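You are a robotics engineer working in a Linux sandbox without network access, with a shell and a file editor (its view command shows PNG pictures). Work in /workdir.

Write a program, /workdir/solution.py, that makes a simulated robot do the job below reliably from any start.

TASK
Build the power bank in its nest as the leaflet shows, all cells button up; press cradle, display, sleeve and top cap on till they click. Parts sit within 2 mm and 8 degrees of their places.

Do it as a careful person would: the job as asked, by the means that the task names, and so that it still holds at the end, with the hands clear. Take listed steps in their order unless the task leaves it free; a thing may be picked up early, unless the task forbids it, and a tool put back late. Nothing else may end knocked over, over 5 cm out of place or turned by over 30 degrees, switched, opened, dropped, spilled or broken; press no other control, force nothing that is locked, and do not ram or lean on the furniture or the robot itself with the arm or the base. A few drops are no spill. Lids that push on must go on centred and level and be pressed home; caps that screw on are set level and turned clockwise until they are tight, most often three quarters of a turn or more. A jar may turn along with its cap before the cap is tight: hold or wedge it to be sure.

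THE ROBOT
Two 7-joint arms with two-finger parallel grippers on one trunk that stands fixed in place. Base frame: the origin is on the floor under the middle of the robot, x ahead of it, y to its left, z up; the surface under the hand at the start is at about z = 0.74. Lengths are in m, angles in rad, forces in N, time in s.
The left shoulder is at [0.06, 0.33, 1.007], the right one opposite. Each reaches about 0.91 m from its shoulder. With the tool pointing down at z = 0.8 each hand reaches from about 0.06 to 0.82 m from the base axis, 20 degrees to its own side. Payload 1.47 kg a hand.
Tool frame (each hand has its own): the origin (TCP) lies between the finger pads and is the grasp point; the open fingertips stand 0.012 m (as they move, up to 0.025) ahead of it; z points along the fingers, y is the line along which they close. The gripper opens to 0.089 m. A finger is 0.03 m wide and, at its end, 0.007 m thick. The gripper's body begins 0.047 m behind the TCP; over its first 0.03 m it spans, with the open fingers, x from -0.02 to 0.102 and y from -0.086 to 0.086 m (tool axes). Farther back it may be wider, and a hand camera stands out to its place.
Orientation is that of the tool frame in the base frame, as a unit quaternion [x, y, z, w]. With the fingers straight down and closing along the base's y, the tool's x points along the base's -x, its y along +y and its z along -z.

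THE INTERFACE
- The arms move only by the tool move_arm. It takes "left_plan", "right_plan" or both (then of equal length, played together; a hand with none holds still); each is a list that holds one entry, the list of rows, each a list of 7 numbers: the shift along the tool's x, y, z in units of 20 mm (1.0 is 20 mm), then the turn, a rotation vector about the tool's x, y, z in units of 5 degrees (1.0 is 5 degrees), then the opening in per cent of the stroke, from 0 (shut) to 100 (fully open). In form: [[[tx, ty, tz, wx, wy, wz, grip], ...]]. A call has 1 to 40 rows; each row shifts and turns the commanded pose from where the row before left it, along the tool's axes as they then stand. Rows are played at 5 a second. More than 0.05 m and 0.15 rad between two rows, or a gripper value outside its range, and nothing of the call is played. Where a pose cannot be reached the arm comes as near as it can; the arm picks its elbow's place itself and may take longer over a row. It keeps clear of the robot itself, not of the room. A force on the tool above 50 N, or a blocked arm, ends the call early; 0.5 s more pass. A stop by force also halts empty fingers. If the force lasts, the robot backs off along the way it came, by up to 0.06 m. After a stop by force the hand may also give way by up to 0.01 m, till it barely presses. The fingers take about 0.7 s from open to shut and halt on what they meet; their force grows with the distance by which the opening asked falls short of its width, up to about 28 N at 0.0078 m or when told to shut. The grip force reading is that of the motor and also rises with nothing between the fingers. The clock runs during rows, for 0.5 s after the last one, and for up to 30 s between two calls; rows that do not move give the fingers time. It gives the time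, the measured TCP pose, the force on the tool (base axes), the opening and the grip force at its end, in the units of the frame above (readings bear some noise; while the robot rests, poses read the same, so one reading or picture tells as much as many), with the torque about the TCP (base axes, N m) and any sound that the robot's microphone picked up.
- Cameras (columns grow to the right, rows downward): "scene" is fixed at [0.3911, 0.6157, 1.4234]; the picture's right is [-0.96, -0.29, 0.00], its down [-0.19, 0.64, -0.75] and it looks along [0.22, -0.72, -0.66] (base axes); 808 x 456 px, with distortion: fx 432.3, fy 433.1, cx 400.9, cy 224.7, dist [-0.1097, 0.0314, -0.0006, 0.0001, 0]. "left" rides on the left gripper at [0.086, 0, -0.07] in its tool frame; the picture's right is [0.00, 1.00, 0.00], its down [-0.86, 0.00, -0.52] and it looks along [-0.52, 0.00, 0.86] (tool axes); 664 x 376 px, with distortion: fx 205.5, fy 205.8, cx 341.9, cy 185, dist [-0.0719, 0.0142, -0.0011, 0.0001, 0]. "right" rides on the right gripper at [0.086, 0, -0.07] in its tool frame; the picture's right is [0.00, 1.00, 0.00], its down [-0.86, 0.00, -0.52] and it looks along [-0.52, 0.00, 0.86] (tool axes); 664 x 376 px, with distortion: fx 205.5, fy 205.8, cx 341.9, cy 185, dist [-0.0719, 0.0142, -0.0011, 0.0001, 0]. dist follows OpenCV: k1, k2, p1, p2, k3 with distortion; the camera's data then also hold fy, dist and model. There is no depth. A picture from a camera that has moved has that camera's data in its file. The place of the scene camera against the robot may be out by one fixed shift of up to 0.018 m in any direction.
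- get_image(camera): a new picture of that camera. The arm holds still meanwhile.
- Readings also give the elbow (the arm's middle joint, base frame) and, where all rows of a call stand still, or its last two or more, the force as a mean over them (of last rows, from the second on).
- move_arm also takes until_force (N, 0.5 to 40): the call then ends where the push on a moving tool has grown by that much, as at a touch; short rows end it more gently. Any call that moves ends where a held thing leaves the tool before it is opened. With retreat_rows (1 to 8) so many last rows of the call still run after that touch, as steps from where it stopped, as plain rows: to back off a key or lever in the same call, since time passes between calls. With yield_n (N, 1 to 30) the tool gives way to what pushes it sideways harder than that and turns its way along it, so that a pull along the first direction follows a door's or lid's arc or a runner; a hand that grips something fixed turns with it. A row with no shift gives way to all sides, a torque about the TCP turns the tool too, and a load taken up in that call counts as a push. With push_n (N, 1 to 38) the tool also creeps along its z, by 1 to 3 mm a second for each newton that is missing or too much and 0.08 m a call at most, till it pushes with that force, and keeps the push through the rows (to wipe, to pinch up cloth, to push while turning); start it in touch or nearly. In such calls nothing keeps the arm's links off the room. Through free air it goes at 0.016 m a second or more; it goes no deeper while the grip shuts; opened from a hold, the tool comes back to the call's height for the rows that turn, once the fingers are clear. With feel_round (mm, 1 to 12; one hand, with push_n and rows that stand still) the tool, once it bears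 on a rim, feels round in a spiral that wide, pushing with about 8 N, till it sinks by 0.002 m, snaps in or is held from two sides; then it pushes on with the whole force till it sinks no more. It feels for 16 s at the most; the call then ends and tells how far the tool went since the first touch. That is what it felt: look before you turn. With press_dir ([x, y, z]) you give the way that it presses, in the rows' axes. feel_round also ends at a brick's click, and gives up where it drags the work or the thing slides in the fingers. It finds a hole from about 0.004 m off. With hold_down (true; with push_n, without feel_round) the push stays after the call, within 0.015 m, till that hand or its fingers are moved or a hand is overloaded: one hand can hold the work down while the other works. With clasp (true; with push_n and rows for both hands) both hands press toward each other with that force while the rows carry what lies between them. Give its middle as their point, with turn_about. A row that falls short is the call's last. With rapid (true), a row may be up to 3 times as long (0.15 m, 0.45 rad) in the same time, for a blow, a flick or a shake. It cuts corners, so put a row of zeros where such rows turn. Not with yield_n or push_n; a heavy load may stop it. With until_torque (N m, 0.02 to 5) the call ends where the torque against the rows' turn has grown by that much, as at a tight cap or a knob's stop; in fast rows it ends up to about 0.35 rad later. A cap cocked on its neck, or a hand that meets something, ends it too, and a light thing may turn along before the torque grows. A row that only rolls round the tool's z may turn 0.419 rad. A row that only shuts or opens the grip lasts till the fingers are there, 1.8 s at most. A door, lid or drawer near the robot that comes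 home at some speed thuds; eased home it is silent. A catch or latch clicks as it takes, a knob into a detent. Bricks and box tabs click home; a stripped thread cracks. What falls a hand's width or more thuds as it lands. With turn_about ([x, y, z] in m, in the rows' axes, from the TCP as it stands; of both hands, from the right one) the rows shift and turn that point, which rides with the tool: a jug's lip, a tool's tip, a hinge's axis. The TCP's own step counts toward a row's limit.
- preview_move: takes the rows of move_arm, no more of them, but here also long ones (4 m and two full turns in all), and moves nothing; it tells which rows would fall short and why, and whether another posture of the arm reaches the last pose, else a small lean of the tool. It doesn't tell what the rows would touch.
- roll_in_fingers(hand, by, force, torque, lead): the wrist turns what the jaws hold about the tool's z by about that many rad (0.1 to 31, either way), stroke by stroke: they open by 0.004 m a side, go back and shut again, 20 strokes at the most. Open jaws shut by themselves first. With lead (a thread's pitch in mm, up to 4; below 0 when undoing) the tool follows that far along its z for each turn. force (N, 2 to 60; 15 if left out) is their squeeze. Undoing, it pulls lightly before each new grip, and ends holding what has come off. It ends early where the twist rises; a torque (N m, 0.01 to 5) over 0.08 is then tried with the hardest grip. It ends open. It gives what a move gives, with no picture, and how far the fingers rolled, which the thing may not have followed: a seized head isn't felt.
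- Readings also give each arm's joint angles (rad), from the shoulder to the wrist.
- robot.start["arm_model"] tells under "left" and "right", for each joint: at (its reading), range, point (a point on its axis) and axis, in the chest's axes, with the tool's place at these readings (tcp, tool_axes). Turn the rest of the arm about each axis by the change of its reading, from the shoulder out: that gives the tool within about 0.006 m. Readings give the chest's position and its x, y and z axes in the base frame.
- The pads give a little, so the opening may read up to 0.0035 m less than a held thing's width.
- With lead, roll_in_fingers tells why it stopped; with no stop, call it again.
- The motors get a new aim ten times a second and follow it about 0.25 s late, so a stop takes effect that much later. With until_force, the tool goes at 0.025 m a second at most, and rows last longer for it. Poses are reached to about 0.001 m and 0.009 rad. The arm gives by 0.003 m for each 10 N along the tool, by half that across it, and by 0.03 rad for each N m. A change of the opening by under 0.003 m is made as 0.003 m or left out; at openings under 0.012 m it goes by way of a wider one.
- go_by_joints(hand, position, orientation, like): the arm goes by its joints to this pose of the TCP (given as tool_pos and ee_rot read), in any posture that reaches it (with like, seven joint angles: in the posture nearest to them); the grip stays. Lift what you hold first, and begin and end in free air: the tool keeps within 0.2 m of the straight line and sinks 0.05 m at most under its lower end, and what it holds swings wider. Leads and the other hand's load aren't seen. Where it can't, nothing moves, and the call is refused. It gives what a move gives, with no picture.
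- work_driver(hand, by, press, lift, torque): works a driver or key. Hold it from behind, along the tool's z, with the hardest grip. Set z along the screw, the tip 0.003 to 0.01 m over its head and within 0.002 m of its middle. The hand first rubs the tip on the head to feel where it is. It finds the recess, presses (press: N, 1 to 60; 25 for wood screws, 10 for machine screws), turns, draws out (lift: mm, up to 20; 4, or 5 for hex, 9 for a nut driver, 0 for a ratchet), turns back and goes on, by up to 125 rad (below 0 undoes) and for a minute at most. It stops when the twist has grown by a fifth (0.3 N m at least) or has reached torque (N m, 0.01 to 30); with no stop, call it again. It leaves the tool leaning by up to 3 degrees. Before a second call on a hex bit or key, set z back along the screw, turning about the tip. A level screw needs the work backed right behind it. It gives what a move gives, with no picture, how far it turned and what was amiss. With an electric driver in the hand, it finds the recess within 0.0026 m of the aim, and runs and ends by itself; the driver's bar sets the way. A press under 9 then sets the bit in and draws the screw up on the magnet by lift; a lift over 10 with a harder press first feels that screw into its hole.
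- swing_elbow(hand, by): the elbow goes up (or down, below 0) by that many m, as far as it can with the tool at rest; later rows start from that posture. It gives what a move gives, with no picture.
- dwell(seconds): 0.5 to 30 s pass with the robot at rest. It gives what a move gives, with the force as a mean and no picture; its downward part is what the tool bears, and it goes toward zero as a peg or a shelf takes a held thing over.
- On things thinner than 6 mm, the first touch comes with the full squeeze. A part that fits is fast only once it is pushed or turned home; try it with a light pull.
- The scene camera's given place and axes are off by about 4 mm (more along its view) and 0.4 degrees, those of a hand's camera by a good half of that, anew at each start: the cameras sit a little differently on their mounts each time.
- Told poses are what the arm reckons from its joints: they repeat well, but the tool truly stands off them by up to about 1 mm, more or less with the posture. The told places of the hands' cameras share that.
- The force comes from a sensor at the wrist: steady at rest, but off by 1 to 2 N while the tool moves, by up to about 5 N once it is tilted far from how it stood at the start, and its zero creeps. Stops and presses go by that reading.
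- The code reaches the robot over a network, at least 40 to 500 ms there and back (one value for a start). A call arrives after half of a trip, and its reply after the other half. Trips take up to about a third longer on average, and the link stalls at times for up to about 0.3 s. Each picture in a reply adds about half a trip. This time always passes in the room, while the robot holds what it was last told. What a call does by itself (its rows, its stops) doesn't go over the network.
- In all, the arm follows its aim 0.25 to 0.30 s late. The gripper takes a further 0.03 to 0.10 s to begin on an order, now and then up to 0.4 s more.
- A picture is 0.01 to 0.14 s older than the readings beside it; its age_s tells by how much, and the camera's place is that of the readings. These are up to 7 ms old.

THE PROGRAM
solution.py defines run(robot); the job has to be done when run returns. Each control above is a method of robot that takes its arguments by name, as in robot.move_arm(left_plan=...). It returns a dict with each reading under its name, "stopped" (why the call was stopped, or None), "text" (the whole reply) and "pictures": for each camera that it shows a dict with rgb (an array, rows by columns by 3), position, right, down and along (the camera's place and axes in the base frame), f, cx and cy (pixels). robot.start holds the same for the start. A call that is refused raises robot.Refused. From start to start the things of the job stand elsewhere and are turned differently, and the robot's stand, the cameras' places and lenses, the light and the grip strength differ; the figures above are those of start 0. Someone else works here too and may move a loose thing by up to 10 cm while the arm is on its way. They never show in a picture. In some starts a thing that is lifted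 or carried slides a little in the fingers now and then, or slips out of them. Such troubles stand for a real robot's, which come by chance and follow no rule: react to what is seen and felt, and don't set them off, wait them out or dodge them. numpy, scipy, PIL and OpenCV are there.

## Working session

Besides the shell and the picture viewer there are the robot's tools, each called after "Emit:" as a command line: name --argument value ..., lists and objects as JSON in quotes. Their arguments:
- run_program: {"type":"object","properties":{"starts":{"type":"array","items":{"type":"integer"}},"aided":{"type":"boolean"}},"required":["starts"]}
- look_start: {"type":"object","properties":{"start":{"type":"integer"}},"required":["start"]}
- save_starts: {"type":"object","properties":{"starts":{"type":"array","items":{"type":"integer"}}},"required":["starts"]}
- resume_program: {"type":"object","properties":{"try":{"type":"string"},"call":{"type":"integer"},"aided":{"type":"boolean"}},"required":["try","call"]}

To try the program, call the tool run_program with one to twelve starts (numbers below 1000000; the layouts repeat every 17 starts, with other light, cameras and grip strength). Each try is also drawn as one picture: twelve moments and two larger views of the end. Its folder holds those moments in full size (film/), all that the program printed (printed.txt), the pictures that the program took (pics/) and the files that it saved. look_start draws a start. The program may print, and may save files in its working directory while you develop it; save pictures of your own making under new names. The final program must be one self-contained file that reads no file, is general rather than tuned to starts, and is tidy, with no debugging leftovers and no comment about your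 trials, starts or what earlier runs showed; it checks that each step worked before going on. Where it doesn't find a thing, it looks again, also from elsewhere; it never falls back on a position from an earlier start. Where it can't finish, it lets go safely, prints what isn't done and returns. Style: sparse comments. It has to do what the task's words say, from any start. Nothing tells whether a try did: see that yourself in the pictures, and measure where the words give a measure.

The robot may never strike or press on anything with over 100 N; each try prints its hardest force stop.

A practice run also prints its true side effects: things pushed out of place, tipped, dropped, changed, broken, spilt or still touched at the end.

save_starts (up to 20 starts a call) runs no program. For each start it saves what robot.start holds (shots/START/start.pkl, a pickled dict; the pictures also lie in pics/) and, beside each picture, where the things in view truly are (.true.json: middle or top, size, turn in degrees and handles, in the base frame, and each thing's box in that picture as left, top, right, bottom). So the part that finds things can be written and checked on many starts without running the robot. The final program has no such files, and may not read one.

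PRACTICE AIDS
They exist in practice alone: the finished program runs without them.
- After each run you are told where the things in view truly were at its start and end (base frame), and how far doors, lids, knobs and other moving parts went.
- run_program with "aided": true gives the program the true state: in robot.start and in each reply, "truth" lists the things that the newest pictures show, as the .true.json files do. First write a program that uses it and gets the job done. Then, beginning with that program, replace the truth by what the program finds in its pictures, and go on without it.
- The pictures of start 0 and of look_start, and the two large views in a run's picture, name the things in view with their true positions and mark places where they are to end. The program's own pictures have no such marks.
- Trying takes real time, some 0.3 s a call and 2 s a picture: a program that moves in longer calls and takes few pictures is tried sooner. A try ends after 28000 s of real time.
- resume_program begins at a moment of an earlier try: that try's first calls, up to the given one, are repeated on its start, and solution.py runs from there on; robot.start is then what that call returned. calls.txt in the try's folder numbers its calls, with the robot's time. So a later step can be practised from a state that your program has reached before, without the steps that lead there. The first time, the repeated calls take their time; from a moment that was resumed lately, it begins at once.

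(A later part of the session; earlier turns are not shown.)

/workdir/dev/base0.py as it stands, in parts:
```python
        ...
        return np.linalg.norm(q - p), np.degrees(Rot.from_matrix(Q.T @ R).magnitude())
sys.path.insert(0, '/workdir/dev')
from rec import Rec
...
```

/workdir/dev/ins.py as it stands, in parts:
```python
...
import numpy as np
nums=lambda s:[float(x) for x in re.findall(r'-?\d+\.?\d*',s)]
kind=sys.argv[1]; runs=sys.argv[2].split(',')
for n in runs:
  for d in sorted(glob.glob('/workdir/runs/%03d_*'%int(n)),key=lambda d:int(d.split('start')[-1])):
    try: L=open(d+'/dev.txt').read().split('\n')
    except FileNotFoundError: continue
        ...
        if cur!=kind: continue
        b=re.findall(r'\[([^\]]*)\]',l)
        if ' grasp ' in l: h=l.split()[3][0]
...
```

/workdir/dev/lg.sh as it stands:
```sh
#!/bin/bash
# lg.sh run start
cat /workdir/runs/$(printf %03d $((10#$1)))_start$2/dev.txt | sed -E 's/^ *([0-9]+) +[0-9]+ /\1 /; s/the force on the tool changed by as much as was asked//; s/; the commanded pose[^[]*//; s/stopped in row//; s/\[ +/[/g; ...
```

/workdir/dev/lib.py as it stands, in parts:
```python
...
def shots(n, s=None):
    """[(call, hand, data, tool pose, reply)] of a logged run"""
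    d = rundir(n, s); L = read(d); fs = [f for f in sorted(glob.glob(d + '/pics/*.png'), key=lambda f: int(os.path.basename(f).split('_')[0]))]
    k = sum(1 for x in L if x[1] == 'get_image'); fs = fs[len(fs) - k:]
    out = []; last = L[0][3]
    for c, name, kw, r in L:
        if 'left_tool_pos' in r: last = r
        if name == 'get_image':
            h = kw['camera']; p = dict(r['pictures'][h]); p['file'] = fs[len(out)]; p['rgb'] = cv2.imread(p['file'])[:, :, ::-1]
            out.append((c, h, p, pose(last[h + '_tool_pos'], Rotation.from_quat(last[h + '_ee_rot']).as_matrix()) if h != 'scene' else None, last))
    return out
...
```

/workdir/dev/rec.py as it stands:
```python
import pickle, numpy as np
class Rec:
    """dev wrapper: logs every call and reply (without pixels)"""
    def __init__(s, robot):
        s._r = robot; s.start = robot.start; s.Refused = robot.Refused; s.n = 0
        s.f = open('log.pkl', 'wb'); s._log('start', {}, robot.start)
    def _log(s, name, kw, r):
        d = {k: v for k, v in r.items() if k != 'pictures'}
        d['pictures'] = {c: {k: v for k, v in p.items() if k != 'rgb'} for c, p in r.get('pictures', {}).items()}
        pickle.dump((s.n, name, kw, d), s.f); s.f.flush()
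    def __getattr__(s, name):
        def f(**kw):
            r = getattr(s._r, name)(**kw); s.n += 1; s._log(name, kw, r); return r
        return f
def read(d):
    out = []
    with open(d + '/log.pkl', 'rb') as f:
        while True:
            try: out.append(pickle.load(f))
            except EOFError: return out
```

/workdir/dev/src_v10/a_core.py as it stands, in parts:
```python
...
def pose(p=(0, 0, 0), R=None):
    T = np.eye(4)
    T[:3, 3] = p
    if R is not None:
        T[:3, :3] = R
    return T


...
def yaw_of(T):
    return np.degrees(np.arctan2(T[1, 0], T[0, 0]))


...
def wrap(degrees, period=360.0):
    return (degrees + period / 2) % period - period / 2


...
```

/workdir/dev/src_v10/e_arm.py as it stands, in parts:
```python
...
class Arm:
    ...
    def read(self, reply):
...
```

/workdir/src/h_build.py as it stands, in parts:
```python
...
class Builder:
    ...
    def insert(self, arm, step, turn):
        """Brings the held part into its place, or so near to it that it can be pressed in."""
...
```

```bash
cd /workdir; cat > /tmp/y.py <<'E'
import sys; sys.path.insert(0,'/workdir/dev')
from lib import *
nums=lambda s:[float(x) for x in re.findall(r'-?\d+\.?\d*',s)]
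rows=[]
for n in (32,33,42,46):
  for d in sorted(glob.glob('/workdir/runs/%03d_*'%n),key=lambda d:int(d.split('start')[-1])):
    L=open(d+'/dev.txt').read().split('\n'); R=None; ny=None; inh=[]
    for l in L:
        if 'STEP 1 ' in l: break
        b=re.findall(r'\[([^\]]*)\]',l)
        if ' nest ' in l and ny is None: ny=float(l.split()[-1])
        if ' grasp ' in l: h=l.split()[3]; inh=[]
        if ' gripped ' in l: gr=nums(b[0]); w=float(l.split()[3])
        if ' in hand ' in l: inh.append(nums(b[1]))
        if ' track ' in l: tr=nums(b[1])
        if ' lower ' in l:
            R=R or {c:r for c,name,kw,r in read(d)}; r=R[int(l.split()[0])]
            T=pose(r[h+'_tool_pos'],Rotation.from_quat(r[h+'_ee_rot']).as_matrix()); s=np.sum(inh,0); lo=nums(b[0])
            rv=np.degrees(np.cross([0,0,-1],T[:3,2]))
            rows.append((lo[2],'%s %s yaw %.2f tilt (%.1f %.1f) inhand %s grip %.1f %s low %s'%(d.split('/')[-1].replace('_start','/'),h[0],wrap(yaw_of(T)-ny-tr[2],90),rv[0],rv[1],np.round(s,1),w,np.round(gr,1),np.round(lo,1))))
for _,x in sorted(rows): print(re.sub(' +',' ',x))
E
python3 /tmp/y.py
```

```text
033/85 l yaw 0.35 tilt (-1.0 -0.3) inhand [-0. 0. -0.2 -0.2 -1.1 0.3] grip 38.3 [-0.1 -0.2 -1.1] low [-0. -0.3 1.6]
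032/80 l yaw -0.08 tilt (0.4 -0.6) inhand [ 0.3 -0. 0.1 -0.8 0.2 0.1] grip 38.5 [ 0.5 0.1 -0.2] low [-0.3 -0.5 1.9]
046/105 l yaw 0.12 tilt (-0.0 -0.2) inhand [ 0.3 0. 0.1 -0.2 0.3 -0.2] grip 38.4 [ 0.1 -0. 0. ] low [ 0.1 -0. 2. ]
046/107 l yaw -0.02 tilt (-0.9 0.7) inhand [ 0.5 0. 0. 0.7 -0.9 -0.1] grip 38.4 [ 0.1 -0.2 0.2] low [-0.2 0.1 2. ]
032/76 l yaw 0.12 tilt (-0.3 -0.2) inhand [-0. -0. -0. 0.2 -0.2 -0. ] grip 38.3 [ 0.3 -0.1 -0. ] low [-0.2 -0. 2. ]
046/116 l yaw 0.13 tilt (-1.0 -0.2) inhand [ 0. 0. -0.1 -0.2 -0.7 0.1] grip 38.2 [-0.3 0.2 -0.3] low [-0.3 -0.4 2.1]
032/70 l yaw 0.08 tilt (0.2 0.2) inhand [0.3 0. 0. 0.4 0.3 0.1] grip 38.4 [-0.1 0.3 -0.1] low [-0.5 -0. 2.1]
033/86 l yaw 0.14 tilt (-0.1 -0.4) inhand [ 0.4 -0.1 0. -0.4 -0.1 0.1] grip 38.5 [-0.1 0.2 -0.2] low [-0.6 -0.5 2.1]
046/115 r yaw 0.17 tilt (0.4 -0.4) inhand [ 0.4 0. 0. 0.4 0. -0. ] grip 38.4 [ 0.5 0. -0.1] low [-0. -0. 2.2]
033/87 l yaw 0.01 tilt (-0.1 -0.1) inhand [ 0.2 0. 0. -0.1 -0.1 0. ] grip 38.5 [-0.3 0.2 0.2] low [ 0.2 -0.1 2.2]
042/104 l yaw 0.24 tilt (-0.5 -0.2) inhand [-0. 0. -0. -0.1 -0.4 0. ] grip 38.5 [ 0.1 -0.3 -0. ] low [-0.4 0.1 2.3]
042/99 l yaw -0.17 tilt (-0.2 0.1) inhand [ 0.4 -0.1 0. 0.2 -0.3 -0.1] grip 38.4 [ 0. -0.3 0.2] low [ 0.2 -0.2 2.3]
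042/102 l yaw 0.03 tilt (-0.2 0.0) inhand [ 0.2 -0.1 -0. -0.2 -0.2 0.1] grip 38.4 [ 0. 0. -0.] low [0.5 0.1 2.3]
032/77 l yaw 0.05 tilt (-0.0 0.8) inhand [ 0.2 -0.1 0.1 0.1 0.6 0. ] grip 79.1 [-0. 0.1 -0.2] low [ 0.1 -0.6 2.3]
033/81 r yaw -0.16 tilt (0.3 -1.0) inhand [ 0.4 0. 0.1 1. -0.5 -0.1] grip 38.5 [-0.1 0. -0.1] low [0. 0.4 2.4]
046/109 l yaw 0.16 tilt (0.0 -0.2) inhand [ 0.4 0. -0. -0.1 -0.3 0.1] grip 38.4 [0.1 0.1 0.1] low [ 0.4 -0.1 2.4]
033/75 l yaw 0.21 tilt (-0.1 0.4) inhand [ 0.3 0. -0.1 0.4 -0.3 0. ] grip 38.4 [ 0.4 -0.3 0. ] low [ 0.2 -0.1 2.4]
046/111 l yaw -0.14 tilt (-0.1 -0.3) inhand [ 0.4 -0.1 0.1 0.3 -0. -0. ] grip 79.2 [ 0. 0.6 -0.1] low [-0.1 -0.6 2.4]
042/101 l yaw 0.24 tilt (0.1 0.6) inhand [ 0.2 -0. -0. 0.8 0.1 0.1] grip 38.4 [-0.1 -0.2 0.1] low [ 0.6 -0.2 2.4]
033/83 l yaw -0.03 tilt (-0.6 0.9) inhand [ 0.1 0. -0. 1. -0.6 -0. ] grip 38.5 [-0.4 0.1 -0.2] low [-0.3 0.2 2.4]
032/75 l yaw -0.14 tilt (-0.1 -0.1) inhand [ 0. -0. -0.1 -0.3 -0.2 0. ] grip 38.4 [0.3 0.1 0.2] low [ 0. -0.2 2.5]
033/90 l yaw 0.28 tilt (-0.3 -0.3) inhand [-0.4 0. -0.1 -0.4 -0.4 0.1] grip 38.4 [-0. 0. -0.1] low [0.2 0.4 2.5]
042/93 l yaw -0.13 tilt (-0.0 -0.3) inhand [ 0.4 0. -0. -0.6 -0.2 0.1] grip 38.3 [-0.1 0.3 0.1] low [ 0. -0.2 2.6]
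032/69 l yaw 0.05 tilt (-0.2 0.0) inhand [ 0.3 -0. 0. -0.3 -0.1 0. ] grip 38.4 [-0.1 -0.1 0.4] low [-0.1 -0.5 2.6]
046/114 l yaw 0.02 tilt (-0.2 0.5) inhand [ 0.4 -0. -0.1 0.5 -0.2 -0. ] grip 38.4 [-0.1 0.3 0. ] low [0.2 0.2 2.6]
033/88 l yaw -0.42 tilt (0.4 0.2) inhand [ 0.3 0. -0.1 0.1 0.2 -0.2] grip 38.4 [0.3 0.1 0.2] low [-0.1 -0.3 2.6]
046/106 r yaw -0.01 tilt (0.3 -0.5) inhand [ 0.1 0. 0. 0.4 -0.2 -0.1] grip 38.4 [-0.4 0.1 0.3] low [-0.1 -0.4 2.6]
042/98 r yaw 0.11 tilt (0.4 -0.1) inhand [ 0.4 0. 0. 0. -0.3 0. ] grip 38.4 [0.1 0.1 0.1] low [ 0.3 -0. 2.7]
032/71 l yaw 0.18 tilt (0.2 -0.5) inhand [-0.1 0. 0. -0.7 0. 0. ] grip 38.4 [-0.3 -0.2 0.3] low [ 0.4 -0.4 2.7]
042/94 l yaw -0.10 tilt (-0.5 0.1) inhand [-0.2 -0.1 0. 0.2 0.2 -0. ] grip 79.2 [ 0.2 0.1 -0.4] low [-0.2 0.4 2.7]
042/95 l yaw 0.08 tilt (-0.6 -0.2) inhand [-0.1 -0.1 0.1 0.7 -0. -0. ] grip 79.0 [-0.1 -0.2 0.1] low [ 0.2 -0.1 2.7]
032/68 l yaw 0.08 tilt (-0.3 0.8) inhand [ 0.8 0. -0. 0.6 -0.4 0. ] grip 38.5 [0.2 0. 0.2] low [ 0.5 -0.2 2.7]
046/110 l yaw -0.01 tilt (0.2 -0.0) inhand [ 0.8 -0. 0.1 0.2 -0.1 0. ] grip 38.3 [ 0.4 -0.4 -0.3] low [0.2 0.2 2.7]
042/103 l yaw 0.23 tilt (-0.4 1.1) inhand [ 0.2 0. -0. 1.2 -0.1 -0.1] grip 38.5 [0.2 0.1 0.1] low [0.2 0.1 2.8]
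032/74 l yaw -0.06 tilt (-0.8 0.6) inhand [ 0.1 0. -0.1 0.5 -0.6 -0.1] grip 38.4 [0.1 0. 0.1] low [-0.2 0.1 2.9]
033/84 l yaw 0.29 tilt (-0.4 -0.7) inhand [-0.3 0. -0.1 -0.9 -0.4 0.1] grip 38.4 [0. 0.1 0.2] low [0. 0.3 2.9]
032/79 l yaw -0.04 tilt (-0.2 0.8) inhand [ 0. 0. -0. 0.8 -0.1 -0. ] grip 38.4 [-0.2 0.1 0.8] low [ 0.3 -0.3 2.9]
042/100 l yaw 0.05 tilt (-0.4 -0.1) inhand [ 0. 0. -0. -0.2 -0.4 0.2] grip 38.5 [ 0.1 -0.2 0.2] low [ 0.4 -0.4 2.9]
046/108 l yaw 0.19 tilt (-0.4 -0.2) inhand [ 0.2 -0. -0.1 -0.1 -0.5 0.1] grip 38.2 [-0.3 0.3 0.4] low [-0. -0.4 3. ]
046/112 l yaw 0.10 tilt (-0.7 -0.1) inhand [-0.1 -0.1 0. 0.9 0.2 -0.1] grip 79.2 [-0. -0.2 -0.2] low [ 0.1 -0.1 3. ]
032/73 l yaw -0.25 tilt (-0.8 0.2) inhand [ 0.1 0. -0. 0.1 -0.6 -0. ] grip 38.4 [0.2 0.5 0.4] low [-0. 0.1 3.1]
033/71 l yaw -0.11 tilt (-2.4 -0.4) inhand [ 0.2 0.1 -0.1 -0.2 -2.2 -0. ] grip 38.4 [-0.2 0.1 0.3] low [0.3 0.1 3.1]
032/73 l yaw 0.15 tilt (-0.3 -0.6) inhand [-0.1 -0. -0.1 -0.6 -0.4 0. ] grip 38.4 [0.2 0.5 0.4] low [-0.2 0.2 3.1]
046/113 l yaw 0.22 tilt (-0.2 2.8) inhand [-0.4 -0. -0.3 2.8 -0.3 -0. ] grip 38.3 [ 0.4 -0.2 -0.4] low [ 0.9 -0.3 3.2]
046/113 l yaw -0.07 tilt (-0.3 2.4) inhand [-0.3 -0. -0.1 2.3 -0.5 0. ] grip 38.3 [ 0.4 -0.2 -0.4] low [ 0.6 -0.4 3.2]
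032/70 l yaw -0.25 tilt (-1.2 2.8) inhand [-0.6 0.2 -0.2 3. -1.1 -0.2] grip 38.4 [ 0.1 -0.2 -0.4] low [ 0.8 -0.1 3.3]
032/72 r yaw -0.18 tilt (-0.1 -0.1) inhand [ 0.4 -0.1 0.1 0. -0. -0.1] grip 38.4 [ 0.4 -0.1 -0.1] low [0. 0.1 3.3]
033/89 r yaw -0.12 tilt (-0.4 -0.6) inhand [ 0. -0. 0.1 0.4 0.1 -0.2] grip 38.4 [ 0.3 -0.1 -0.2] low [0. 0.2 3.3]
033/71 l yaw 0.04 tilt (-1.9 -0.6) inhand [ 0.2 0. -0.3 -0.8 -1.7 0. ] grip 38.4 [-0.2 0.1 0.3] low [ 0.3 -0.2 3.4]
046/113 l yaw -0.19 tilt (-0.4 2.7) inhand [-0.3 -0. -0.2 2.5 -0.3 -0. ] grip 38.3 [ 0.4 -0.2 -0.4] low [ 0.2 -0.2 3.5]
042/97 l yaw -0.02 tilt (-0.2 -0.2) inhand [-0. -0. -0.1 -0. -0.4 0. ] grip 38.4 [ 0.1 -0. 0. ] low [-0.2 -0.2 3.5]
042/96 l yaw 0.09 tilt (0.1 -0.9) inhand [-0.2 0. -0.1 -1. -0.5 0.1] grip 38.4 [ 0.1 0.1 -0.1] low [ 0.5 -1.2 3.5]
032/70 l yaw -0.14 tilt (-1.2 3.6) inhand [-0.8 0.2 -0.3 3.7 -1.2 -0.2] grip 38.4 [ 0.1 -0.2 -0.4] low [0.7 0.5 3.6]
046/113 l yaw -0.20 tilt (-0.6 2.7) inhand [-0.4 -0. -0.4 2.8 -0.8 0. ] grip 38.3 [ 0.4 -0.2 -0.4] low [-0. -0.4 3.7]
032/70 l yaw -0.03 tilt (-0.9 3.8) inhand [-0.7 0.2 -0.6 4. -0.9 -0.1] grip 38.4 [ 0.1 -0.2 -0.4] low [ 0.1 -0.2 3.9]
032/70 l yaw -0.14 tilt (-1.0 3.8) inhand [-0.7 0.2 -0.5 3.8 -1. -0.1] grip 38.4 [ 0.1 -0.2 -0.4] low [1.3 1.6 4. ]
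033/71 l yaw -0.27 tilt (-2.1 -0.6) inhand [ 0.2 0. -0.2 -0.7 -2. -0. ] grip 38.4 [-0.2 0.1 0.3] low [ 0.8 -0.3 4.1]
046/113 l yaw -0.08 tilt (-0.2 -0.1) inhand [-0. -0.1 0. 0. -0.3 -0. ] grip 38.3 [-0.1 -0.1 -0.2] low [ 0.5 -0.2 4.2]
033/71 l yaw 0.31 tilt (-1.6 -1.0) inhand [ 0.4 0. -0.3 -0.9 -1.5 0.2] grip 38.4 [-0.2 0.1 0.3] low [ 0.2 -0.8 4.4]
```

```bash
cd /workdir; for r in 034_start82 035_start82; do echo "== $r"; sed -n '/^STATE =/,$p' runs/$r/solution.py | head -40; cut -c1-150 runs/$r/dev.txt | head -50; done; W=120 dev/lg.sh 33 82 | head -20
```

```text
== 034_start82
STATE = '033_start82:94'.split()
def build(self):
    arm = self.arms[0]; plate, = self.loose(PLATE)
    for press, squeeze in ((0, 1.5), (3, 1.5), (8, 3), (8, 9)):
        holds_ = [ENDS @ downward((0, 0, 1.55 * MM + tip_ahead(0.0338)), yaw) for yaw in (0, 180)]
        hold = min(holds_, key=lambda h: (plate.T @ h)[0, 0])
        g = Grasp(0, arm, hold, 0.0291, 0.0338, None)
        self.sight(plate, g); tool = plate.T @ hold
        arm.go(self.clear_of_all(arm, tool), raised(tool, 0.006))
        m = self.observe(plate, [arm.look()], (2, 2, 0.5, 1, 1, 3)); log('near', m.score, offsets(inv(plate.T) @ m.T)); plate.T = m.T; tool = plate.T @ hold
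        arm.go(raised(tool, 0.005))
        arm.move(raised(tool, -0.004), stride=0.0007, until_force=1.5)
        log('touch', offsets(inv(tool) @ arm.T), arm.force, arm.opening)
        if press: arm.move(raised(arm.aim, -press * 0.7 * MM)); log('pressed', offsets(inv(tool) @ arm.T), arm.force)
        arm.look()
        arm.move(jaws=0.0291 - squeeze * MM); arm.move(arm.aim)
        log('shut', press, squeeze, offsets(inv(tool) @ arm.T), arm.force, arm.opening)
        arm.move(raised(tool, 0.008), stride=0.002); log('lifted', arm.force, arm.opening, arm.stopped)
        arm.look()
        arm.move(raised(tool, 0.0005), stride=0.002); arm.move(raised(tool, 0.03), jaws=0.0338)
Builder.build = build
  99   208 sight contact plate 0.69 [ 0.18 -0.09  0.59 -2.79  0.31 -0.  ] [527.64  62.45 750.21] 3.5 2
 101   211 near 0.50872934 [ 0.08  1.02 -0.06 -0.53  0.5  -0.83]
 103   215 touch [-0.37  0.13 -0.81 -0.06 -0.19 -0.03] [-0.2  0.2  0.4] 0.034
 106   217 shut 0 1.5 [-0.46  0.02 -1.11 -0.06 -0.19 -0.03] [ 0.2 -0.3  0.9] 0.028
 107   219 lifted [ 0.  -0.2 -0.3] 0.028 
 114   227 sight contact plate 0.68 [-0.23 -0.84 -0.76  0.65  0.09  1.04] [527.8   62.55 749.39] 2.9 2
 116   229 near 0.483496 [ 1.03  1.47  0.36 -0.63  0.35 -1.14]
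 118   232 touch [ 0.18 -0.18 -1.14  0.27  0.05 -0.01] [-0.1  0.4  0.5] 0.034
 119   234 pressed [-0.14 -0.35 -0.95  0.26 -0.06 -0.01] [-1.3  1.   3.6]
 122   236 shut 3 1.5 [-0.81 -1.31 -1.03  0.15  0.06 -0.01] [-0.1 -0.7  2.7] 0.028
 123   238 lifted [-0.2  0.  -0.4] 0.028 
 130   246 sight contact plate 0.7 [ 0.96 -1.84  0.83  1.28 -0.85 -0.  ] [527.34  60.68 750.69] 3.2 2
 132   248 near 0.50519943 [-0.16  0.44  0.03  0.54  0.18 -0.14]
 134   252 touch [ 0.51 -0.35  0.32 -0.12  0.14  0.01] [0.  0.1 0.5] 0.034
 135   253 pressed [ 0.18 -0.82  0.44 -0.01  0.02 -0.1 ] [-3.5  1.6  8.9]
 138   256 shut 8 3 [-0.98 -1.54  0.27  0.2  -0.44  0.14] [-1.8  1.1  9.8] 0.0272
 139   258 lifted [-0.1  0.2 -0.2] 0.026 
 146   266 sight contact plate 0.71 [ 0.53 -0.95 -0.27 -1.01 -0.11 -0.04] [526.82  60.34 750.47] 3.2 2
 148   268 near 0.48736435 [ 0.34  0.39  0.2   1.06 -0.01  0.27]
 150   272 touch [ 0.35 -0.76  0.41 -0.03 -0.16  0.24] [-0.2 -0.2  0.5] 0.034
 151   273 pressed [ 0.02 -1.13  0.63 -0.03 -0.27  0.24] [-3.6  1.9  9.1]
 155   277 shut 8 9 [-1.73 -1.92 -1.44  0.2  -0.17  0.01] [-3.7  1.6 13.5] 0.0208
 156   280 lifted [0.  0.1 0. ] 0.0204 
 162   288 END cpu 2
== 035_start82
STATE = '033_start82:94'.split()
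def build(self):
    arm = self.arms[0]; plate, = self.loose(PLATE); last = {}
    rd = arm.read
    def read(r): last.update(r); rd(r)
    arm.read = read
    for i, (press, squeeze) in enumerate(((2, 3), (2, 3.7), (2, 4.4), (2, 5.1), (2, 6), (2, 7), (15, 4.4), (15, 6))):
        holds_ = [ENDS @ downward((0, 0, 1.55 * MM + tip_ahead(0.0338)), yaw) for yaw in (0, 180)]
        hold = min(holds_, key=lambda h: (plate.T @ h)[0, 0])
        g = Grasp(0, arm, hold, 0.0291, 0.0338, None)
        if i % 2 == 0: self.sight(plate, g)
        tool = plate.T @ hold
        arm.go(raised(tool, 0.03), raised(tool, 0.005))
        arm.move(raised(tool, -0.004), stride=0.0007, until_force=1.5)
        log('touch', offsets(inv(tool) @ arm.T)[:3], arm.T[2, 3] / MM, arm.force, arm.opening)
        arm.play([arm.aim] * 8, push_n=press); log('pressed', offsets(inv(tool) @ arm.T)[:3], arm.force)
        arm.move(jaws=0.0291 - squeeze * MM); arm.move(arm.aim)
        log('shut', press, squeeze, offsets(inv(tool) @ arm.T)[:3], arm.force, arm.opening, last['left_grip_force'])
        arm.move(raised(tool, 0.008), stride=0.002); log('lifted', arm.force, arm.opening, last['left_grip_force'], arm.stopped)
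        arm.look()
        arm.move(raised(tool, 0.0005), stride=0.002); arm.move(raised(tool, 0.03), jaws=0.0338)
Builder.build = build
  99   209 sight contact plate 0.7 [ 0.34 -0.29  0.53 -2.67  0.4   0.  ] [527.43  62.29 750.16] 3.4 2
 101   213 touch [-0.1   0.04 -0.37] 774.6977133163274 [0.  0.4 0.5] 0.034
 102   216 pressed [-0.21 -0.05 -0.27] [0.1 0.4 2.4]
 104   218 shut 2 3 [-0.47  0.   -1.38] [-0.1  0.5  3.8] 0.0256 3.0
 106   220 lifted [-0.5  0.2 -0.3] 0.0268 0.1 
 111   227 touch [ 0.49 -0.09 -0.15] 774.4977133163275 [-0.1  0.1  0.2] 0.0336
 112   230 pressed [ 0.29 -0.18 -0.15] [-0.1  0.1  0.5]
 114   232 shut 2 3.7 [ 0.03 -0.36 -2.05] [-0.2  0.8  2.9] 0.0244 0.9
 115   234 lifted [-0.1  0.   0.2] 0.0236 0.0 
 124   243 sight contact plate 0.69 [-0.08  0.07 -0.43  0.29  0.15 -0.13] [527.48  62.35 749.73] 3.1 2
 126   248 touch [-0.38 -0.17 -0.79] 774.6977133163274 [-0.2 -0.2  0.4] 0.034
 127   250 pressed [-0.58 -0.15 -0.69] [ 0.2 -0.4  2.7]
 130   254 shut 2 4.4 [-0.57 -0.41 -1.78] [-2.1 -0.6  5.3] 0.0252 0.4
 131   255 lifted [-0.2 -0.2 -0.1] 0.0248 0.0 
 136   263 touch [-0.39 -0.37 -0.78] 774.6977133163274 [-0.4  0.   0.8] 0.034
 137   265 pressed [-0.38 -0.27 -0.78] [-0.1 -0.1  0.9]
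 139   268 shut 2 5.1 [-0.66 -0.43 -2.28] [-0.2 -0.1  3.2] 0.024 0.1
 140   269 lifted [ 0.1 -0.1 -0.1] 0.024 0.0 
 149   279 sight contact plate 0.69 [-0.89 -0.11 -0.1  -0.04  0.3  -0.2 ] [527.42  63.22 749.59] 2.9 2
 151   283 touch [ 0.47 -0.38 -1.1 ] 774.8977133163273 [-0.1 -0.1  0.1] 0.034
 152   286 pressed [ 0.26 -0.46 -0.9 ] [-1.2  0.7  2.5]
 154   289 shut 2 6 [-0.25 -1.1  -2.48] [-0.2 -0.5  3.4] 0.0232 0.1
 155   290 lifted [-0.2 -0.1  0. ] 0.0232 0.0 
 160   298 touch [ 0.62  0.52 -1.03] 774.7977133163274 [0.  0.  0.7] 0.034
 161   300 pressed [ 0.42  0.54 -0.84] [0.2 0.1 2.5]
 163   302 shut 2 7 [ 0.06 -0.91 -2.38] [-1.  -0.9  4.3] 0.0224 0.1
 164   304 lifted [-0.4  0.2 -0.1] 0.022 0.0 
 173   314 sight contact plate 0.7 [-0.94  0.02  0.38  0.04 -0.14 -0.34] [527.5   64.18 749.93] 3.0 2
 175   318 touch [ 0.43 -0.27 -0.67] 774.7977133163274 [-0.2  0.3  0.4] 0.034
 176   321 pressed [-1.88 -1.7  -0.24] [-5.5  3.2 17.1]
 178   324 shut 15 4.4 [-3.35 -1.42 -0.59] [-3.2  2.9 15.9] 0.0268 16.7
 180   328 lifted [-0.3  0.3 -0.2] 0.0244 0.0 
 185   336 touch [-0.18  1.08 -0.54] 774.5977133163274 [0.  0.1 0.5] 0.0344
 186   338 pressed [-2.2  -0.47 -0.11] [-5.7  3.3 17.2]
 188   341 shut 15 6 [-3.14 -1.23 -0.59] [-2.3  1.9 15.5] 0.0268 16.5
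 190   346 lifted [-0.3  0.1  0.1] 0.0228 0.1 
 196   354 END cpu 1
1 elbow [28.02 -1.78 4.41 107.2 0.11 74.71 -147.59] 
2 elbow [41.6 -15.99 -30.02 122.78 -8.31 71.28 -164.73] 
36 HUNT spacer True 0.79 [634.73 -54.33 755.51] 0 [634.23 -54.52 755.85] 0.0
42 nest right [570.2 -34.55 746.28] -89.92
50 nest left [569.88 -34.14 745.69] -89.94
50 == STEP 0 contact plate cpu 44
50 grasp left direct 1.7 [-0. 0. 22.23] 0 38
53 sight contact plate 0.79 [-0.92 0.11 0.19 0. -0. -0.14] [495.27 95.05 756.22] 0.0 1
55 last look 0.75 [0.2 -0.03 0.23 0.01 -0.06 -0.02]
58 gripped 38.4 [-0.05 -0.25 0.21] [0.2 -0.2 0.]
60 TROUBLE the contact plate slipped out of the fingers
94 HUNT contact plate True 0.67 [527.52 62.79 750.23] 3 [527.67 62.6 749.61] 3.7
94 == STEP 0 contact plate cpu 66
94 TROUBLE the contact plate cannot be taken hold of
120 == STEP 0 contact plate cpu 73
120 TROUBLE the contact plate cannot be taken hold of
146 == STEP 0 contact plate cpu 81
146 TROUBLE the contact plate cannot be taken hold of
172 == STEP 0 contact plate cpu 88
172 TROUBLE the contact plate cannot be taken hold of
```

```bash
cd /workdir; cat dev/sliplist.py | head -30; grep -h "TROUBLE" runs/0{29,31,32,33,42,46}_*/dev.txt | cut -c12- | cut -c1-70 | sort | uniq -c | sort -rn; ls -d runs/0{29,31,32,33,42,46}_* | wc -l
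```

```text
import sys,glob,re; sys.path.insert(0,'/workdir/dev')
from rec import read
import numpy as np
for f in sorted(glob.glob('/workdir/runs/0*')):
    if int(f.split('/')[-1][:3])<int(sys.argv[1]): continue
    try: txt=open(f+'/dev.txt').read()
    except: continue
    if 'slipped' not in txt: continue
    L={x[0]:x for x in read(f)}
    for l in txt.split('\n'):
        if 'gripped' in l or 'REGRIP' in l: g=int(l.split()[0])
        if 'slipped' in l:
            c=int(l.split()[0]); r=L[c][3]; h='left' if ('left_plan' in L[c][2] or L[c][2].get('hand')=='left') else 'right'
            p,p0=np.array(r[h+'_tool_pos']),np.array(L[g][3][h+'_tool_pos']); name=l.split('the ')[1].split(' slipped')[0].split()[-1]
            seen={}
            for k in range(c,c+30):
                if k in L and L[k][1]=='get_image':
                    for t in L[k][3].get('truth',[]):
                        if t['name'].endswith(name) and (name!='cell' or t['tilt']>3 or np.linalg.norm(np.subtract(t['centre'],p)[:2])<.012): seen[tuple(np.round(t['centre'],2))]=t
            t=min(seen.values(),key=lambda t:np.linalg.norm(np.subtract(t['centre'],p)[:2]),default=None)
            print(f.split('/')[-1],c,name,'+%d calls %.1fs'%(c-g,r['t']-L[g][3]['t']),((p-p0)*1e3).round(),'->',t and ((np.subtract(t['centre'],(*p[:2],.746))*1e3).round(),t['tilt']))
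     21 TROUBLE the spacer is not to be seen in the nest
     18 TROUBLE the cell slipped out of the fingers
     11 TROUBLE the cell cannot be taken hold of
      9 TROUBLE the button cannot be taken hold of
      7 TROUBLE the display is not home
      7 TROUBLE the contact plate cannot be taken hold of
      6 TROUBLE the display cannot be taken hold of
      5 TROUBLE the top cap is not home
      5 TROUBLE the right arm was stopped: stopped (right hand): the arm was b
      5 OUBLE', trouble)
      4 TROUBLE the cradle is not to be seen in the nest
      4 TROUBLE the cell is not to be seen in its place
      3 TROUBLE the sleeve was missed
      3 TROUBLE the sleeve slipped out of the fingers
      3 TROUBLE the contact plate slipped out of the fingers
      3 TROUBLE the contact bar slipped out of the fingers
      3 TROUBLE the cell was missed
      3 TROUBLE the button slipped out of the fingers
      2 TROUBLE the display slipped out of the fingers
      2 TROUBLE the cradle has moved
      2 TROUBLE the contact plate does not go in
      2 TROUBLE the button was missed
      2 TROUBLE the button has moved
      1 TROUBLE the top cap slipped out of the fingers
      1 TROUBLE the spacer was missed
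      1 TROUBLE the spacer slipped out of the fingers
      1 TROUBLE the spacer has moved
      1 TROUBLE the sleeve does not go in
      1 TROUBLE the cradle was missed
      1 TROUBLE the cradle slipped out of the fingers
      1 TROUBLE the contact plate was missed
      1 TROUBLE the charging board slipped out of the fingers
      1 TROUBLE the charging board is not home
      1 TROUBLE the cell does not go in
72
```

```bash
cd /workdir; cat > /tmp/y.py <<'E'
import sys; sys.path.insert(0,'/workdir/dev')
from lib import *
for n in (29,31,32,33,42):
  for d in sorted(glob.glob('/workdir/runs/%03d_*'%n),key=lambda d:int(d.split('start')[-1])):
    out=[]
    for c,name,kw,r in read(d):
        for t in r.get('truth',[]) if name in('get_image','start') else []:
            if 'sleeve' in t['name']:
                k=(round(t['yaw']/5)*5,round(t['tilt']/5)*5)
                if (not out or .79<t['centre'][2]<.803 and t['tilt']%175<6 ) and (not out or out[-1]!=k): out.append(k)
    print(d.split('/')[-1].replace('_start','/'),out,'regrips',open(d+'/dev.txt').read().count('REGRIP'),end=' | ')
E
python3 /tmp/y.py; grep -c REGRIP runs/046*/dev.txt | cut -d: -f2 | tr '\n' ' '
```

```text
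029/34 [] regrips 0 | 029/35 [] regrips 0 | 029/36 [] regrips 0 | 029/37 [(-140, 90)] regrips 0 | 029/38 [] regrips 0 | 029/39 [(-15, 90)] regrips 0 | 029/40 [] regrips 0 | 029/41 [] regrips 0 | 029/42 [(55, 90)] regrips 0 | 029/43 [] regrips 0 | 029/45 [(-15, 90)] regrips 0 | 029/47 [] regrips 0 | 031/51 [(55, 90), (90, 0)] regrips 0 | 031/52 [(-70, 90)] regrips 0 | 031/54 [(-140, 90), (90, 0)] regrips 1 | 031/55 [(115, 90)] regrips 0 | 031/56 [] regrips 1 | 031/58 [(-175, 90), (90, 0)] regrips 1 | 031/62 [] regrips 1 | 031/63 [(5, 90)] regrips 0 | 031/64 [] regrips 0 | 031/65 [] regrips 0 | 031/66 [(-165, 90), (90, 0)] regrips 1 | 031/67 [(10, 90)] regrips 0 | 032/68 [] regrips 0 | 032/69 [(-70, 90), (90, 0)] regrips 1 | 032/70 [(-120, 90), (90, 0)] regrips 1 | 032/71 [(-140, 90)] regrips 0 | 032/72 [] regrips 0 | 032/73 [(-15, 90)] regrips 1 | 032/74 [(170, 90), (90, 0)] regrips 0 | 032/75 [] regrips 1 | 032/76 [] regrips 0 | 032/77 [(0, 90), (90, 0)] regrips 0 | 032/79 [(5, 130), (90, 0)] regrips 1 | 032/80 [(5, 90), (90, 0)] regrips 0 | 033/71 [(-140, 90), (90, 0)] regrips 1 | 033/75 [] regrips 1 | 033/81 [] regrips 1 | 033/82 [(90, 90)] regrips 0 | 033/83 [] regrips 1 | 033/84 [] regrips 0 | 033/85 [(55, 90), (90, 0)] regrips 0 | 033/86 [] regrips 0 | 033/87 [] regrips 0 | 033/88 [(-140, 90), (90, 0)] regrips 1 | 033/89 [(115, 90), (90, 0)] regrips 0 | 033/90 [(-15, 90), (90, 0)] regrips 1 | 042/93 [(55, 90), (90, 0)] regrips 0 | 042/94 [(0, 90), (90, 0)] regrips 0 | 042/95 [(-110, 90)] regrips 1 | 042/96 [(-15, 90), (90, 0)] regrips 1 | 042/97 [(5, 90), (90, 0)] regrips 0 | 042/98 [(85, 85), (90, 0)] regrips 0 | 042/99 [] regrips 0 | 042/100 [(-165, 90), (90, 0)] regrips 1 | 042/101 [(10, 90), (90, 0)] regrips 0 | 042/102 [] regrips 0 | 042/103 [(-70, 90), (90, 0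)] regrips 1 | 042/104 [] regrips 1 | 0 0 1 0 1 0 0 0 1 0 0 0 
```

```bash
cd /workdir; cat > /tmp/y.py <<'E'
import sys; sys.path.insert(0,'/workdir/dev')
from lib import *
for d in sorted(glob.glob('/workdir/runs/0[012]*')):
    out=[]
    try: L=read(d)
    except Exception: continue
    for c,name,kw,r in L:
        if 'heard' in r.get('text','') and 'snap' in r['text'] and out: out.append('snap')
        for t in r.get('truth',[]) if name in('get_image','start') else []:
            if 'sleeve' in t['name']:
                k=(round(t['yaw']/5)*5,round(t['tilt']/5)*5)
                if (.79<t['centre'][2]<.803 and t['tilt']%175<6 ) and (not out or out[-1]!=k): out.append(k)
    if out: print(d.split('/')[-1].replace('_start','/'),out,end=' | ')
E
python3 /tmp/y.py; ls runs/046_start108/state*; W=120 dev/lg.sh 46 108 | awk '/STEP 16/{f=1} f' | grep -v "push \[" | head -8
```

```text
015/9 [(-90, 0), 'snap'] | 017/13 [(-90, 0), 'snap'] | 017/8 [(-90, 0)] | 020/15 [(90, 180), 'snap', (90, 0), 'snap'] | 023/15 [(90, 0), 'snap'] | 025/23 [(-90, 0), 'snap'] | 025/24 [(-90, 0), 'snap'] | 028/18 [(-90, 180)] | runs/046_start108/state106.pkl
runs/046_start108/state127.pkl
runs/046_start108/state145.pkl
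runs/046_start108/state166.pkl
runs/046_start108/state185.pkl
runs/046_start108/state205.pkl
runs/046_start108/state226.pkl
runs/046_start108/state245.pkl
runs/046_start108/state263.pkl
runs/046_start108/state281.pkl
runs/046_start108/state300.pkl
runs/046_start108/state319.pkl
runs/046_start108/state338.pkl
runs/046_start108/state357.pkl
runs/046_start108/state400.pkl
runs/046_start108/state44.pkl
runs/046_start108/state63.pkl
runs/046_start108/state87.pkl
357 == STEP 16 sleeve cpu 52
357 grasp right direct 11.8 [24. 22.86 41.] 0 82
357 grasp left direct 3.5 [-12. 0. 85.05] 0 47
364 sight sleeve 0.7 [-2.31 -3.38 -0.81 0.11 0.08 -4.47] [445.28 37.86 765.65] 90.1 2
366 last look 0.72 [-0.08 0.46 0.22 0.31 -0.11 -0.54]
369 gripped 81.5 [-0.33 -0.37 0.05] [0.5 -0.4 0.1]
374 in hand sleeve [0.67 0.66 -0.31 -0.31 0.62 0.6 0.63 0.6] [-0.73 0.16 -0.28 -0.7 -0.33 0.07]
378 offered 0.71 [-0.01 2.67 0.13 0.32 0.51 -4.52] [-1.1 0.8 0.7]
```

```bash
cd /workdir; cat dev/exp6.py; python3 dev/sliplist.py 31 | cut -c1-130; cat dev/plan3.py | head -40; sed -n 1,13p src/f_find.py; sed -n 38,47p src/f_find.py;  sed -n 74,95p src/f_find.py
```

```text
def scramble(self, kinds):
    rng = np.random.default_rng(int(abs(self.nest.T[0, 3]) * 1e7) % 100000)
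    done = []
    for kind in kinds:
        try:
            thing = [t for t in self.loose(kind) if t not in done and (tilt_of(t.T) < 20 or kind is SLEEVE)][0]; done.append(thing)
            P = Planner(self.bench, self.arms, thing)
            goals = [shift(*self.nest.T[:2, 3], 0.83) @ spin('z', a) @ pose(R=thing.T[:3, :3]) for a in range(0, 360, 90)]
            g, = P.best(goals); arm = g.arm
            pics = self.sight(thing, g) or self.sight(thing, g)
            if not pics or not self.pick(thing, g, pics): continue
            up = raised(self.clear_of_all(arm, arm.aim), rng.uniform(0, 0.03) + 0.05 * (kind is SLEEVE))
            if kind is SLEEVE:
                up = min((up @ spin('x', a * rng.uniform(30, 85)) for a in (-1, 1)), key=lambda T: arm.chain.solve(T) is None)
                if arm.chain.solve(up) is None: up = raised(arm.aim, 0.15) @ spin('y', 25)
            arm.go(self.clear_of_all(arm, arm.aim), up)
            way = (self.nest.T[:3, 3] - up[:3, 3]) * (1, 1, 0) * rng.uniform(0.0, 0.9) + rng.normal(0, 0.02, 3) * (1, 1, 0)
            end = pose(way) @ up @ twist(np.r_[0, 0, 0, rng.normal(0, 0.16, 3)])
            n = max(5, int(norm(way) / 0.04) + 1); turn = rotvec(inv(up) @ end)
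            poses = [pose(way * i / n) @ up @ twist(np.r_[0, 0, 0, turn * i / n]) for i in range(n + 1)]
            rows = [[*(s[:3, 3] / 0.02), *(rotvec(s) / np.radians(5)), 100 * min((arm.jaws if i < n - 3 else arm.width + 0.012) / STROKE, 1)] for i, s in enumerate(inv(a) @ b for a, b in zip(poses, poses[1:]))]
            thing.T, thing.lost, arm.load = raised(end @ arm.held, -0.11), True, None
            arm.read(arm.robot.move_arm(**{arm.hand + '_plan': [np.array(rows).tolist()]})); arm.aim = arm.T.copy() if arm.stopped else end; arm.jaws = min(arm.width + 0.012, STROKE)
            log('DROPPED', kind.name, thing.middle / MM)
        except Exception as e:
            log('skip', kind.name, repr(e))
            for a in self.arms:
                if a.load: a.load = None; a.move(jaws=STROKE)
def build(self):
    self.get_ready(); log.save(self)
    scramble(self, [PLATE, CRADLE, SPACER, BAR, BAR, BOARD, DISPLAY, BUTTON, CAP, CELL, CELL, CELL, SLEEVE])
    log.save(self)
    self.survey(OUTLOOKS[0]); self.survey(OUTLOOKS[1]); log.save(self)
    self.parked = set(self.arms)
Builder.build = build
031_start55 274 cell +2 calls 2.8s [ 0. -1. 99.] -> (array([  0., -43.,   9.]), 90)
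031_start64 289 cell +2 calls 2.4s [ 0. -0. 96.] -> (array([-18.,  39.,   9.]), 90)
031_start64 425 spacer +3 calls 4.2s [-135. -114.  113.] -> (array([114.,  45.,  10.]), 180)
031_start66 167 cell +3 calls 3.5s [-13.  29.  98.] -> None
031_start66 250 cell +2 calls 2.2s [-0. -0. 97.] -> (array([ 15., -40.,   9.]), 90)
031_start66 387 bar +2 calls 2.3s [ -1.  -0. 100.] -> (array([ 2., -0., 12.]), 0)
031_start66 505 sleeve +3 calls 4.7s [-46.  -8. 149.] -> (array([-42., -25.,  21.]), 91)
031_start67 317 display +3 calls 4.7s [ -58. -224.  133.] -> (array([   0., -123.,   11.]), 90)
032_start70 304 cell +3 calls 5.5s [-108.  242.   97.] -> (array([-95.,  10.,   9.]), 90)
032_start71 128 cell +2 calls 2.6s [-0. -0. 96.] -> (array([ 2., -1., 32.]), 0)
032_start71 227 cell +2 calls 2.3s [ 0.  0. 99.] -> (array([   5., -107.,    9.]), 90)
032_start71 275 cell +3 calls 3.7s [-77. 246.  98.] -> (array([-53., -53.,   9.]), 90)
032_start76 50 plate +1 calls 1.5s [-0.  0.  8.] -> (array([-2., -0.,  9.]), 0)
033_start71 143 cell +2 calls 2.7s [ -9. -39.  98.] -> (array([ 1., 88.,  9.]), 90)
033_start81 373 sleeve +2 calls 2.5s [  0.   0. 123.] -> None
033_start81 419 sleeve +3 calls 4.6s [ -5.  95. 132.] -> None
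033_start82 60 plate +2 calls 3.4s [ 60. -62.  80.] -> (array([-29.,  28.,   4.]), 3)
033_start86 98 cell +2 calls 2.3s [-0. -1. 85.] -> (array([119.,  47.,   9.]), 90)
033_start86 397 display +3 calls 3.2s [ -2.   1. 125.] -> (array([-54.,  58.,  -1.]), 180)
033_start87 347 button +2 calls 3.4s [ -0.  -0. 119.] -> None
033_start87 480 button +3 calls 6.0s [-74. -40. 126.] -> None
033_start87 592 button +2 calls 3.1s [ -1.   1. 104.] -> None
033_start89 77 cradle +3 calls 3.7s [ -7. -42.  85.] -> (array([ 3., 12., 14.]), 0)
033_start90 53 plate +2 calls 3.7s [ 74. -76.  79.] -> (array([ 1., -7., 11.]), 13)
033_start90 285 cell +2 calls 2.7s [-1.  0. 98.] -> (array([ 0.,  1., 32.]), 0)
042_start96 298 board +3 calls 4.7s [ -29. -193.  127.] -> (array([-30.,  18.,   8.]), 4)
046_start107 92 cell +2 calls 2.9s [ 0.  0. 86.] -> None
046_start107 135 cell +2 calls 2.8s [ 0. -0. 85.] -> None
046_start107 181 cell +3 calls 5.2s [-66.  38. 128.] -> None
046_start107 240 cell +2 calls 3.1s [-0.  0. 96.] -> None
046_start107 426 cell +3 calls 7.6s [  9. -42. 117.] -> None
046_start110 97 cell +2 calls 3.1s [-0.  1. 86.] -> None
046_start110 339 bar +2 calls 3.0s [ -1.  -1. 101.] -> None
046_start110 511 cap +3 calls 4.7s [ 95. -61. 131.] -> None
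046_start115 184 cell +2 calls 2.6s [ 0. -1. 98.] -> None
046_start116 283 bar +9 calls 18.6s [  47. -257.   72.] -> None
import sys; sys.path.insert(0,'/workdir/dev')
from fall import *
def chain(B,step,t):
    out=[]; T0=t.T; t0=time.time()
    for _ in range(4):
        g,direct=B.route(step,t)
        if not g: out.append('NONE'); break
        out.append('+'.join('%s%.0f/w%d'%(x.arm.hand[0],x.cost,x.width/MM) for x in g)+'/%d>%d'%(180-tilt_of(t.T@g[0].hold),180-tilt_of(g[-1].goal@g[-1].hold))+('' if direct else ' t%d'%round(tilt_of(g[-1].goal))))
        if direct: break
        t.T=g[-1].goal
    else: out.append('LOOP')
    t.T=T0; return ' | '.join(out)+' (%.0fs)'%(time.time()-t0)
if __name__=='__main__':
  print({k.name:len(holds(k)[0]) for k in PINCHES})
  for s,st,kind in ((55,423,CELL),(63,221,CELL),(52,381,BUTTON),(67,351,DISPLAY)):
    B=state(31,s,st); t=B.loose(kind)[0]
    if kind is DISPLAY: t.T=pose((.649,.053,.7565)-t.middle)@t.T
    print(s,chain(B,STEPS[len(B.stack)-1],t))


# ---------------------------------------------------------------- finding things

GRID = 2 * MM
AREA = np.dstack(np.meshgrid(np.arange(0.2, 0.88, GRID), np.arange(-0.56, 0.56, GRID)))
RAYS = np.dstack([*np.meshgrid(np.arange(-450, 450), np.arange(-250, 250)), np.full((500, 900), 200)]) / 800


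def ramp(value, zero, one):
    return np.clip((value - zero) / (one - zero), 0, 1)


    def turn_over(self):
        self.T = self.kind.turned(self.T, spin('y', 180))

    def take_after(self, poses):
        """A thing that looks the same on its head is taken to have kept the end up that it had in the first pose."""
        if self.kind in (CRADLE, BUTTON, SLEEVE) and self.T[:3, 2] @ (UP / 2 + sum(T[:3, 2] for T in poses[:1])) < 0:
            self.turn_over()


@functools.cache
def balanced(picture):
    light = blur(picture.light, 0.7)
    green = (light[..., 1] > 2 * light[..., 0]) & (light[..., 1] > 1.3 * light[..., 2])
    if green.mean() > 0.04:
        return light * np.float32([0.137, 0.55, 0.31]) / np.median(light[green], 0)
    return light * 0.8 / np.median(light[:len(light) // 2], (0, 1))


class View:
    """What a picture shows apart from the hand and the things that are known already."""

    def __init__(self, picture, known):
        self.picture, self.colours = picture, balanced(picture)
        self.near = self.draw(np.concatenate([picture.hand, quads_of(known)]))

    def draw(self, quads):
        near = rasterize(apply(inv(self.picture.frame), quads), 200, 450, 250, 900, 500)[1]
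        return cv2.dilate(near.astype(np.float32), np.ones((5, 5)))

    def locate(self, rays):
        """Where points of the camera's frame lie among the RAYS, and how well they are seen."""
        depth = np.maximum(rays[..., 2], 1e-3)
```

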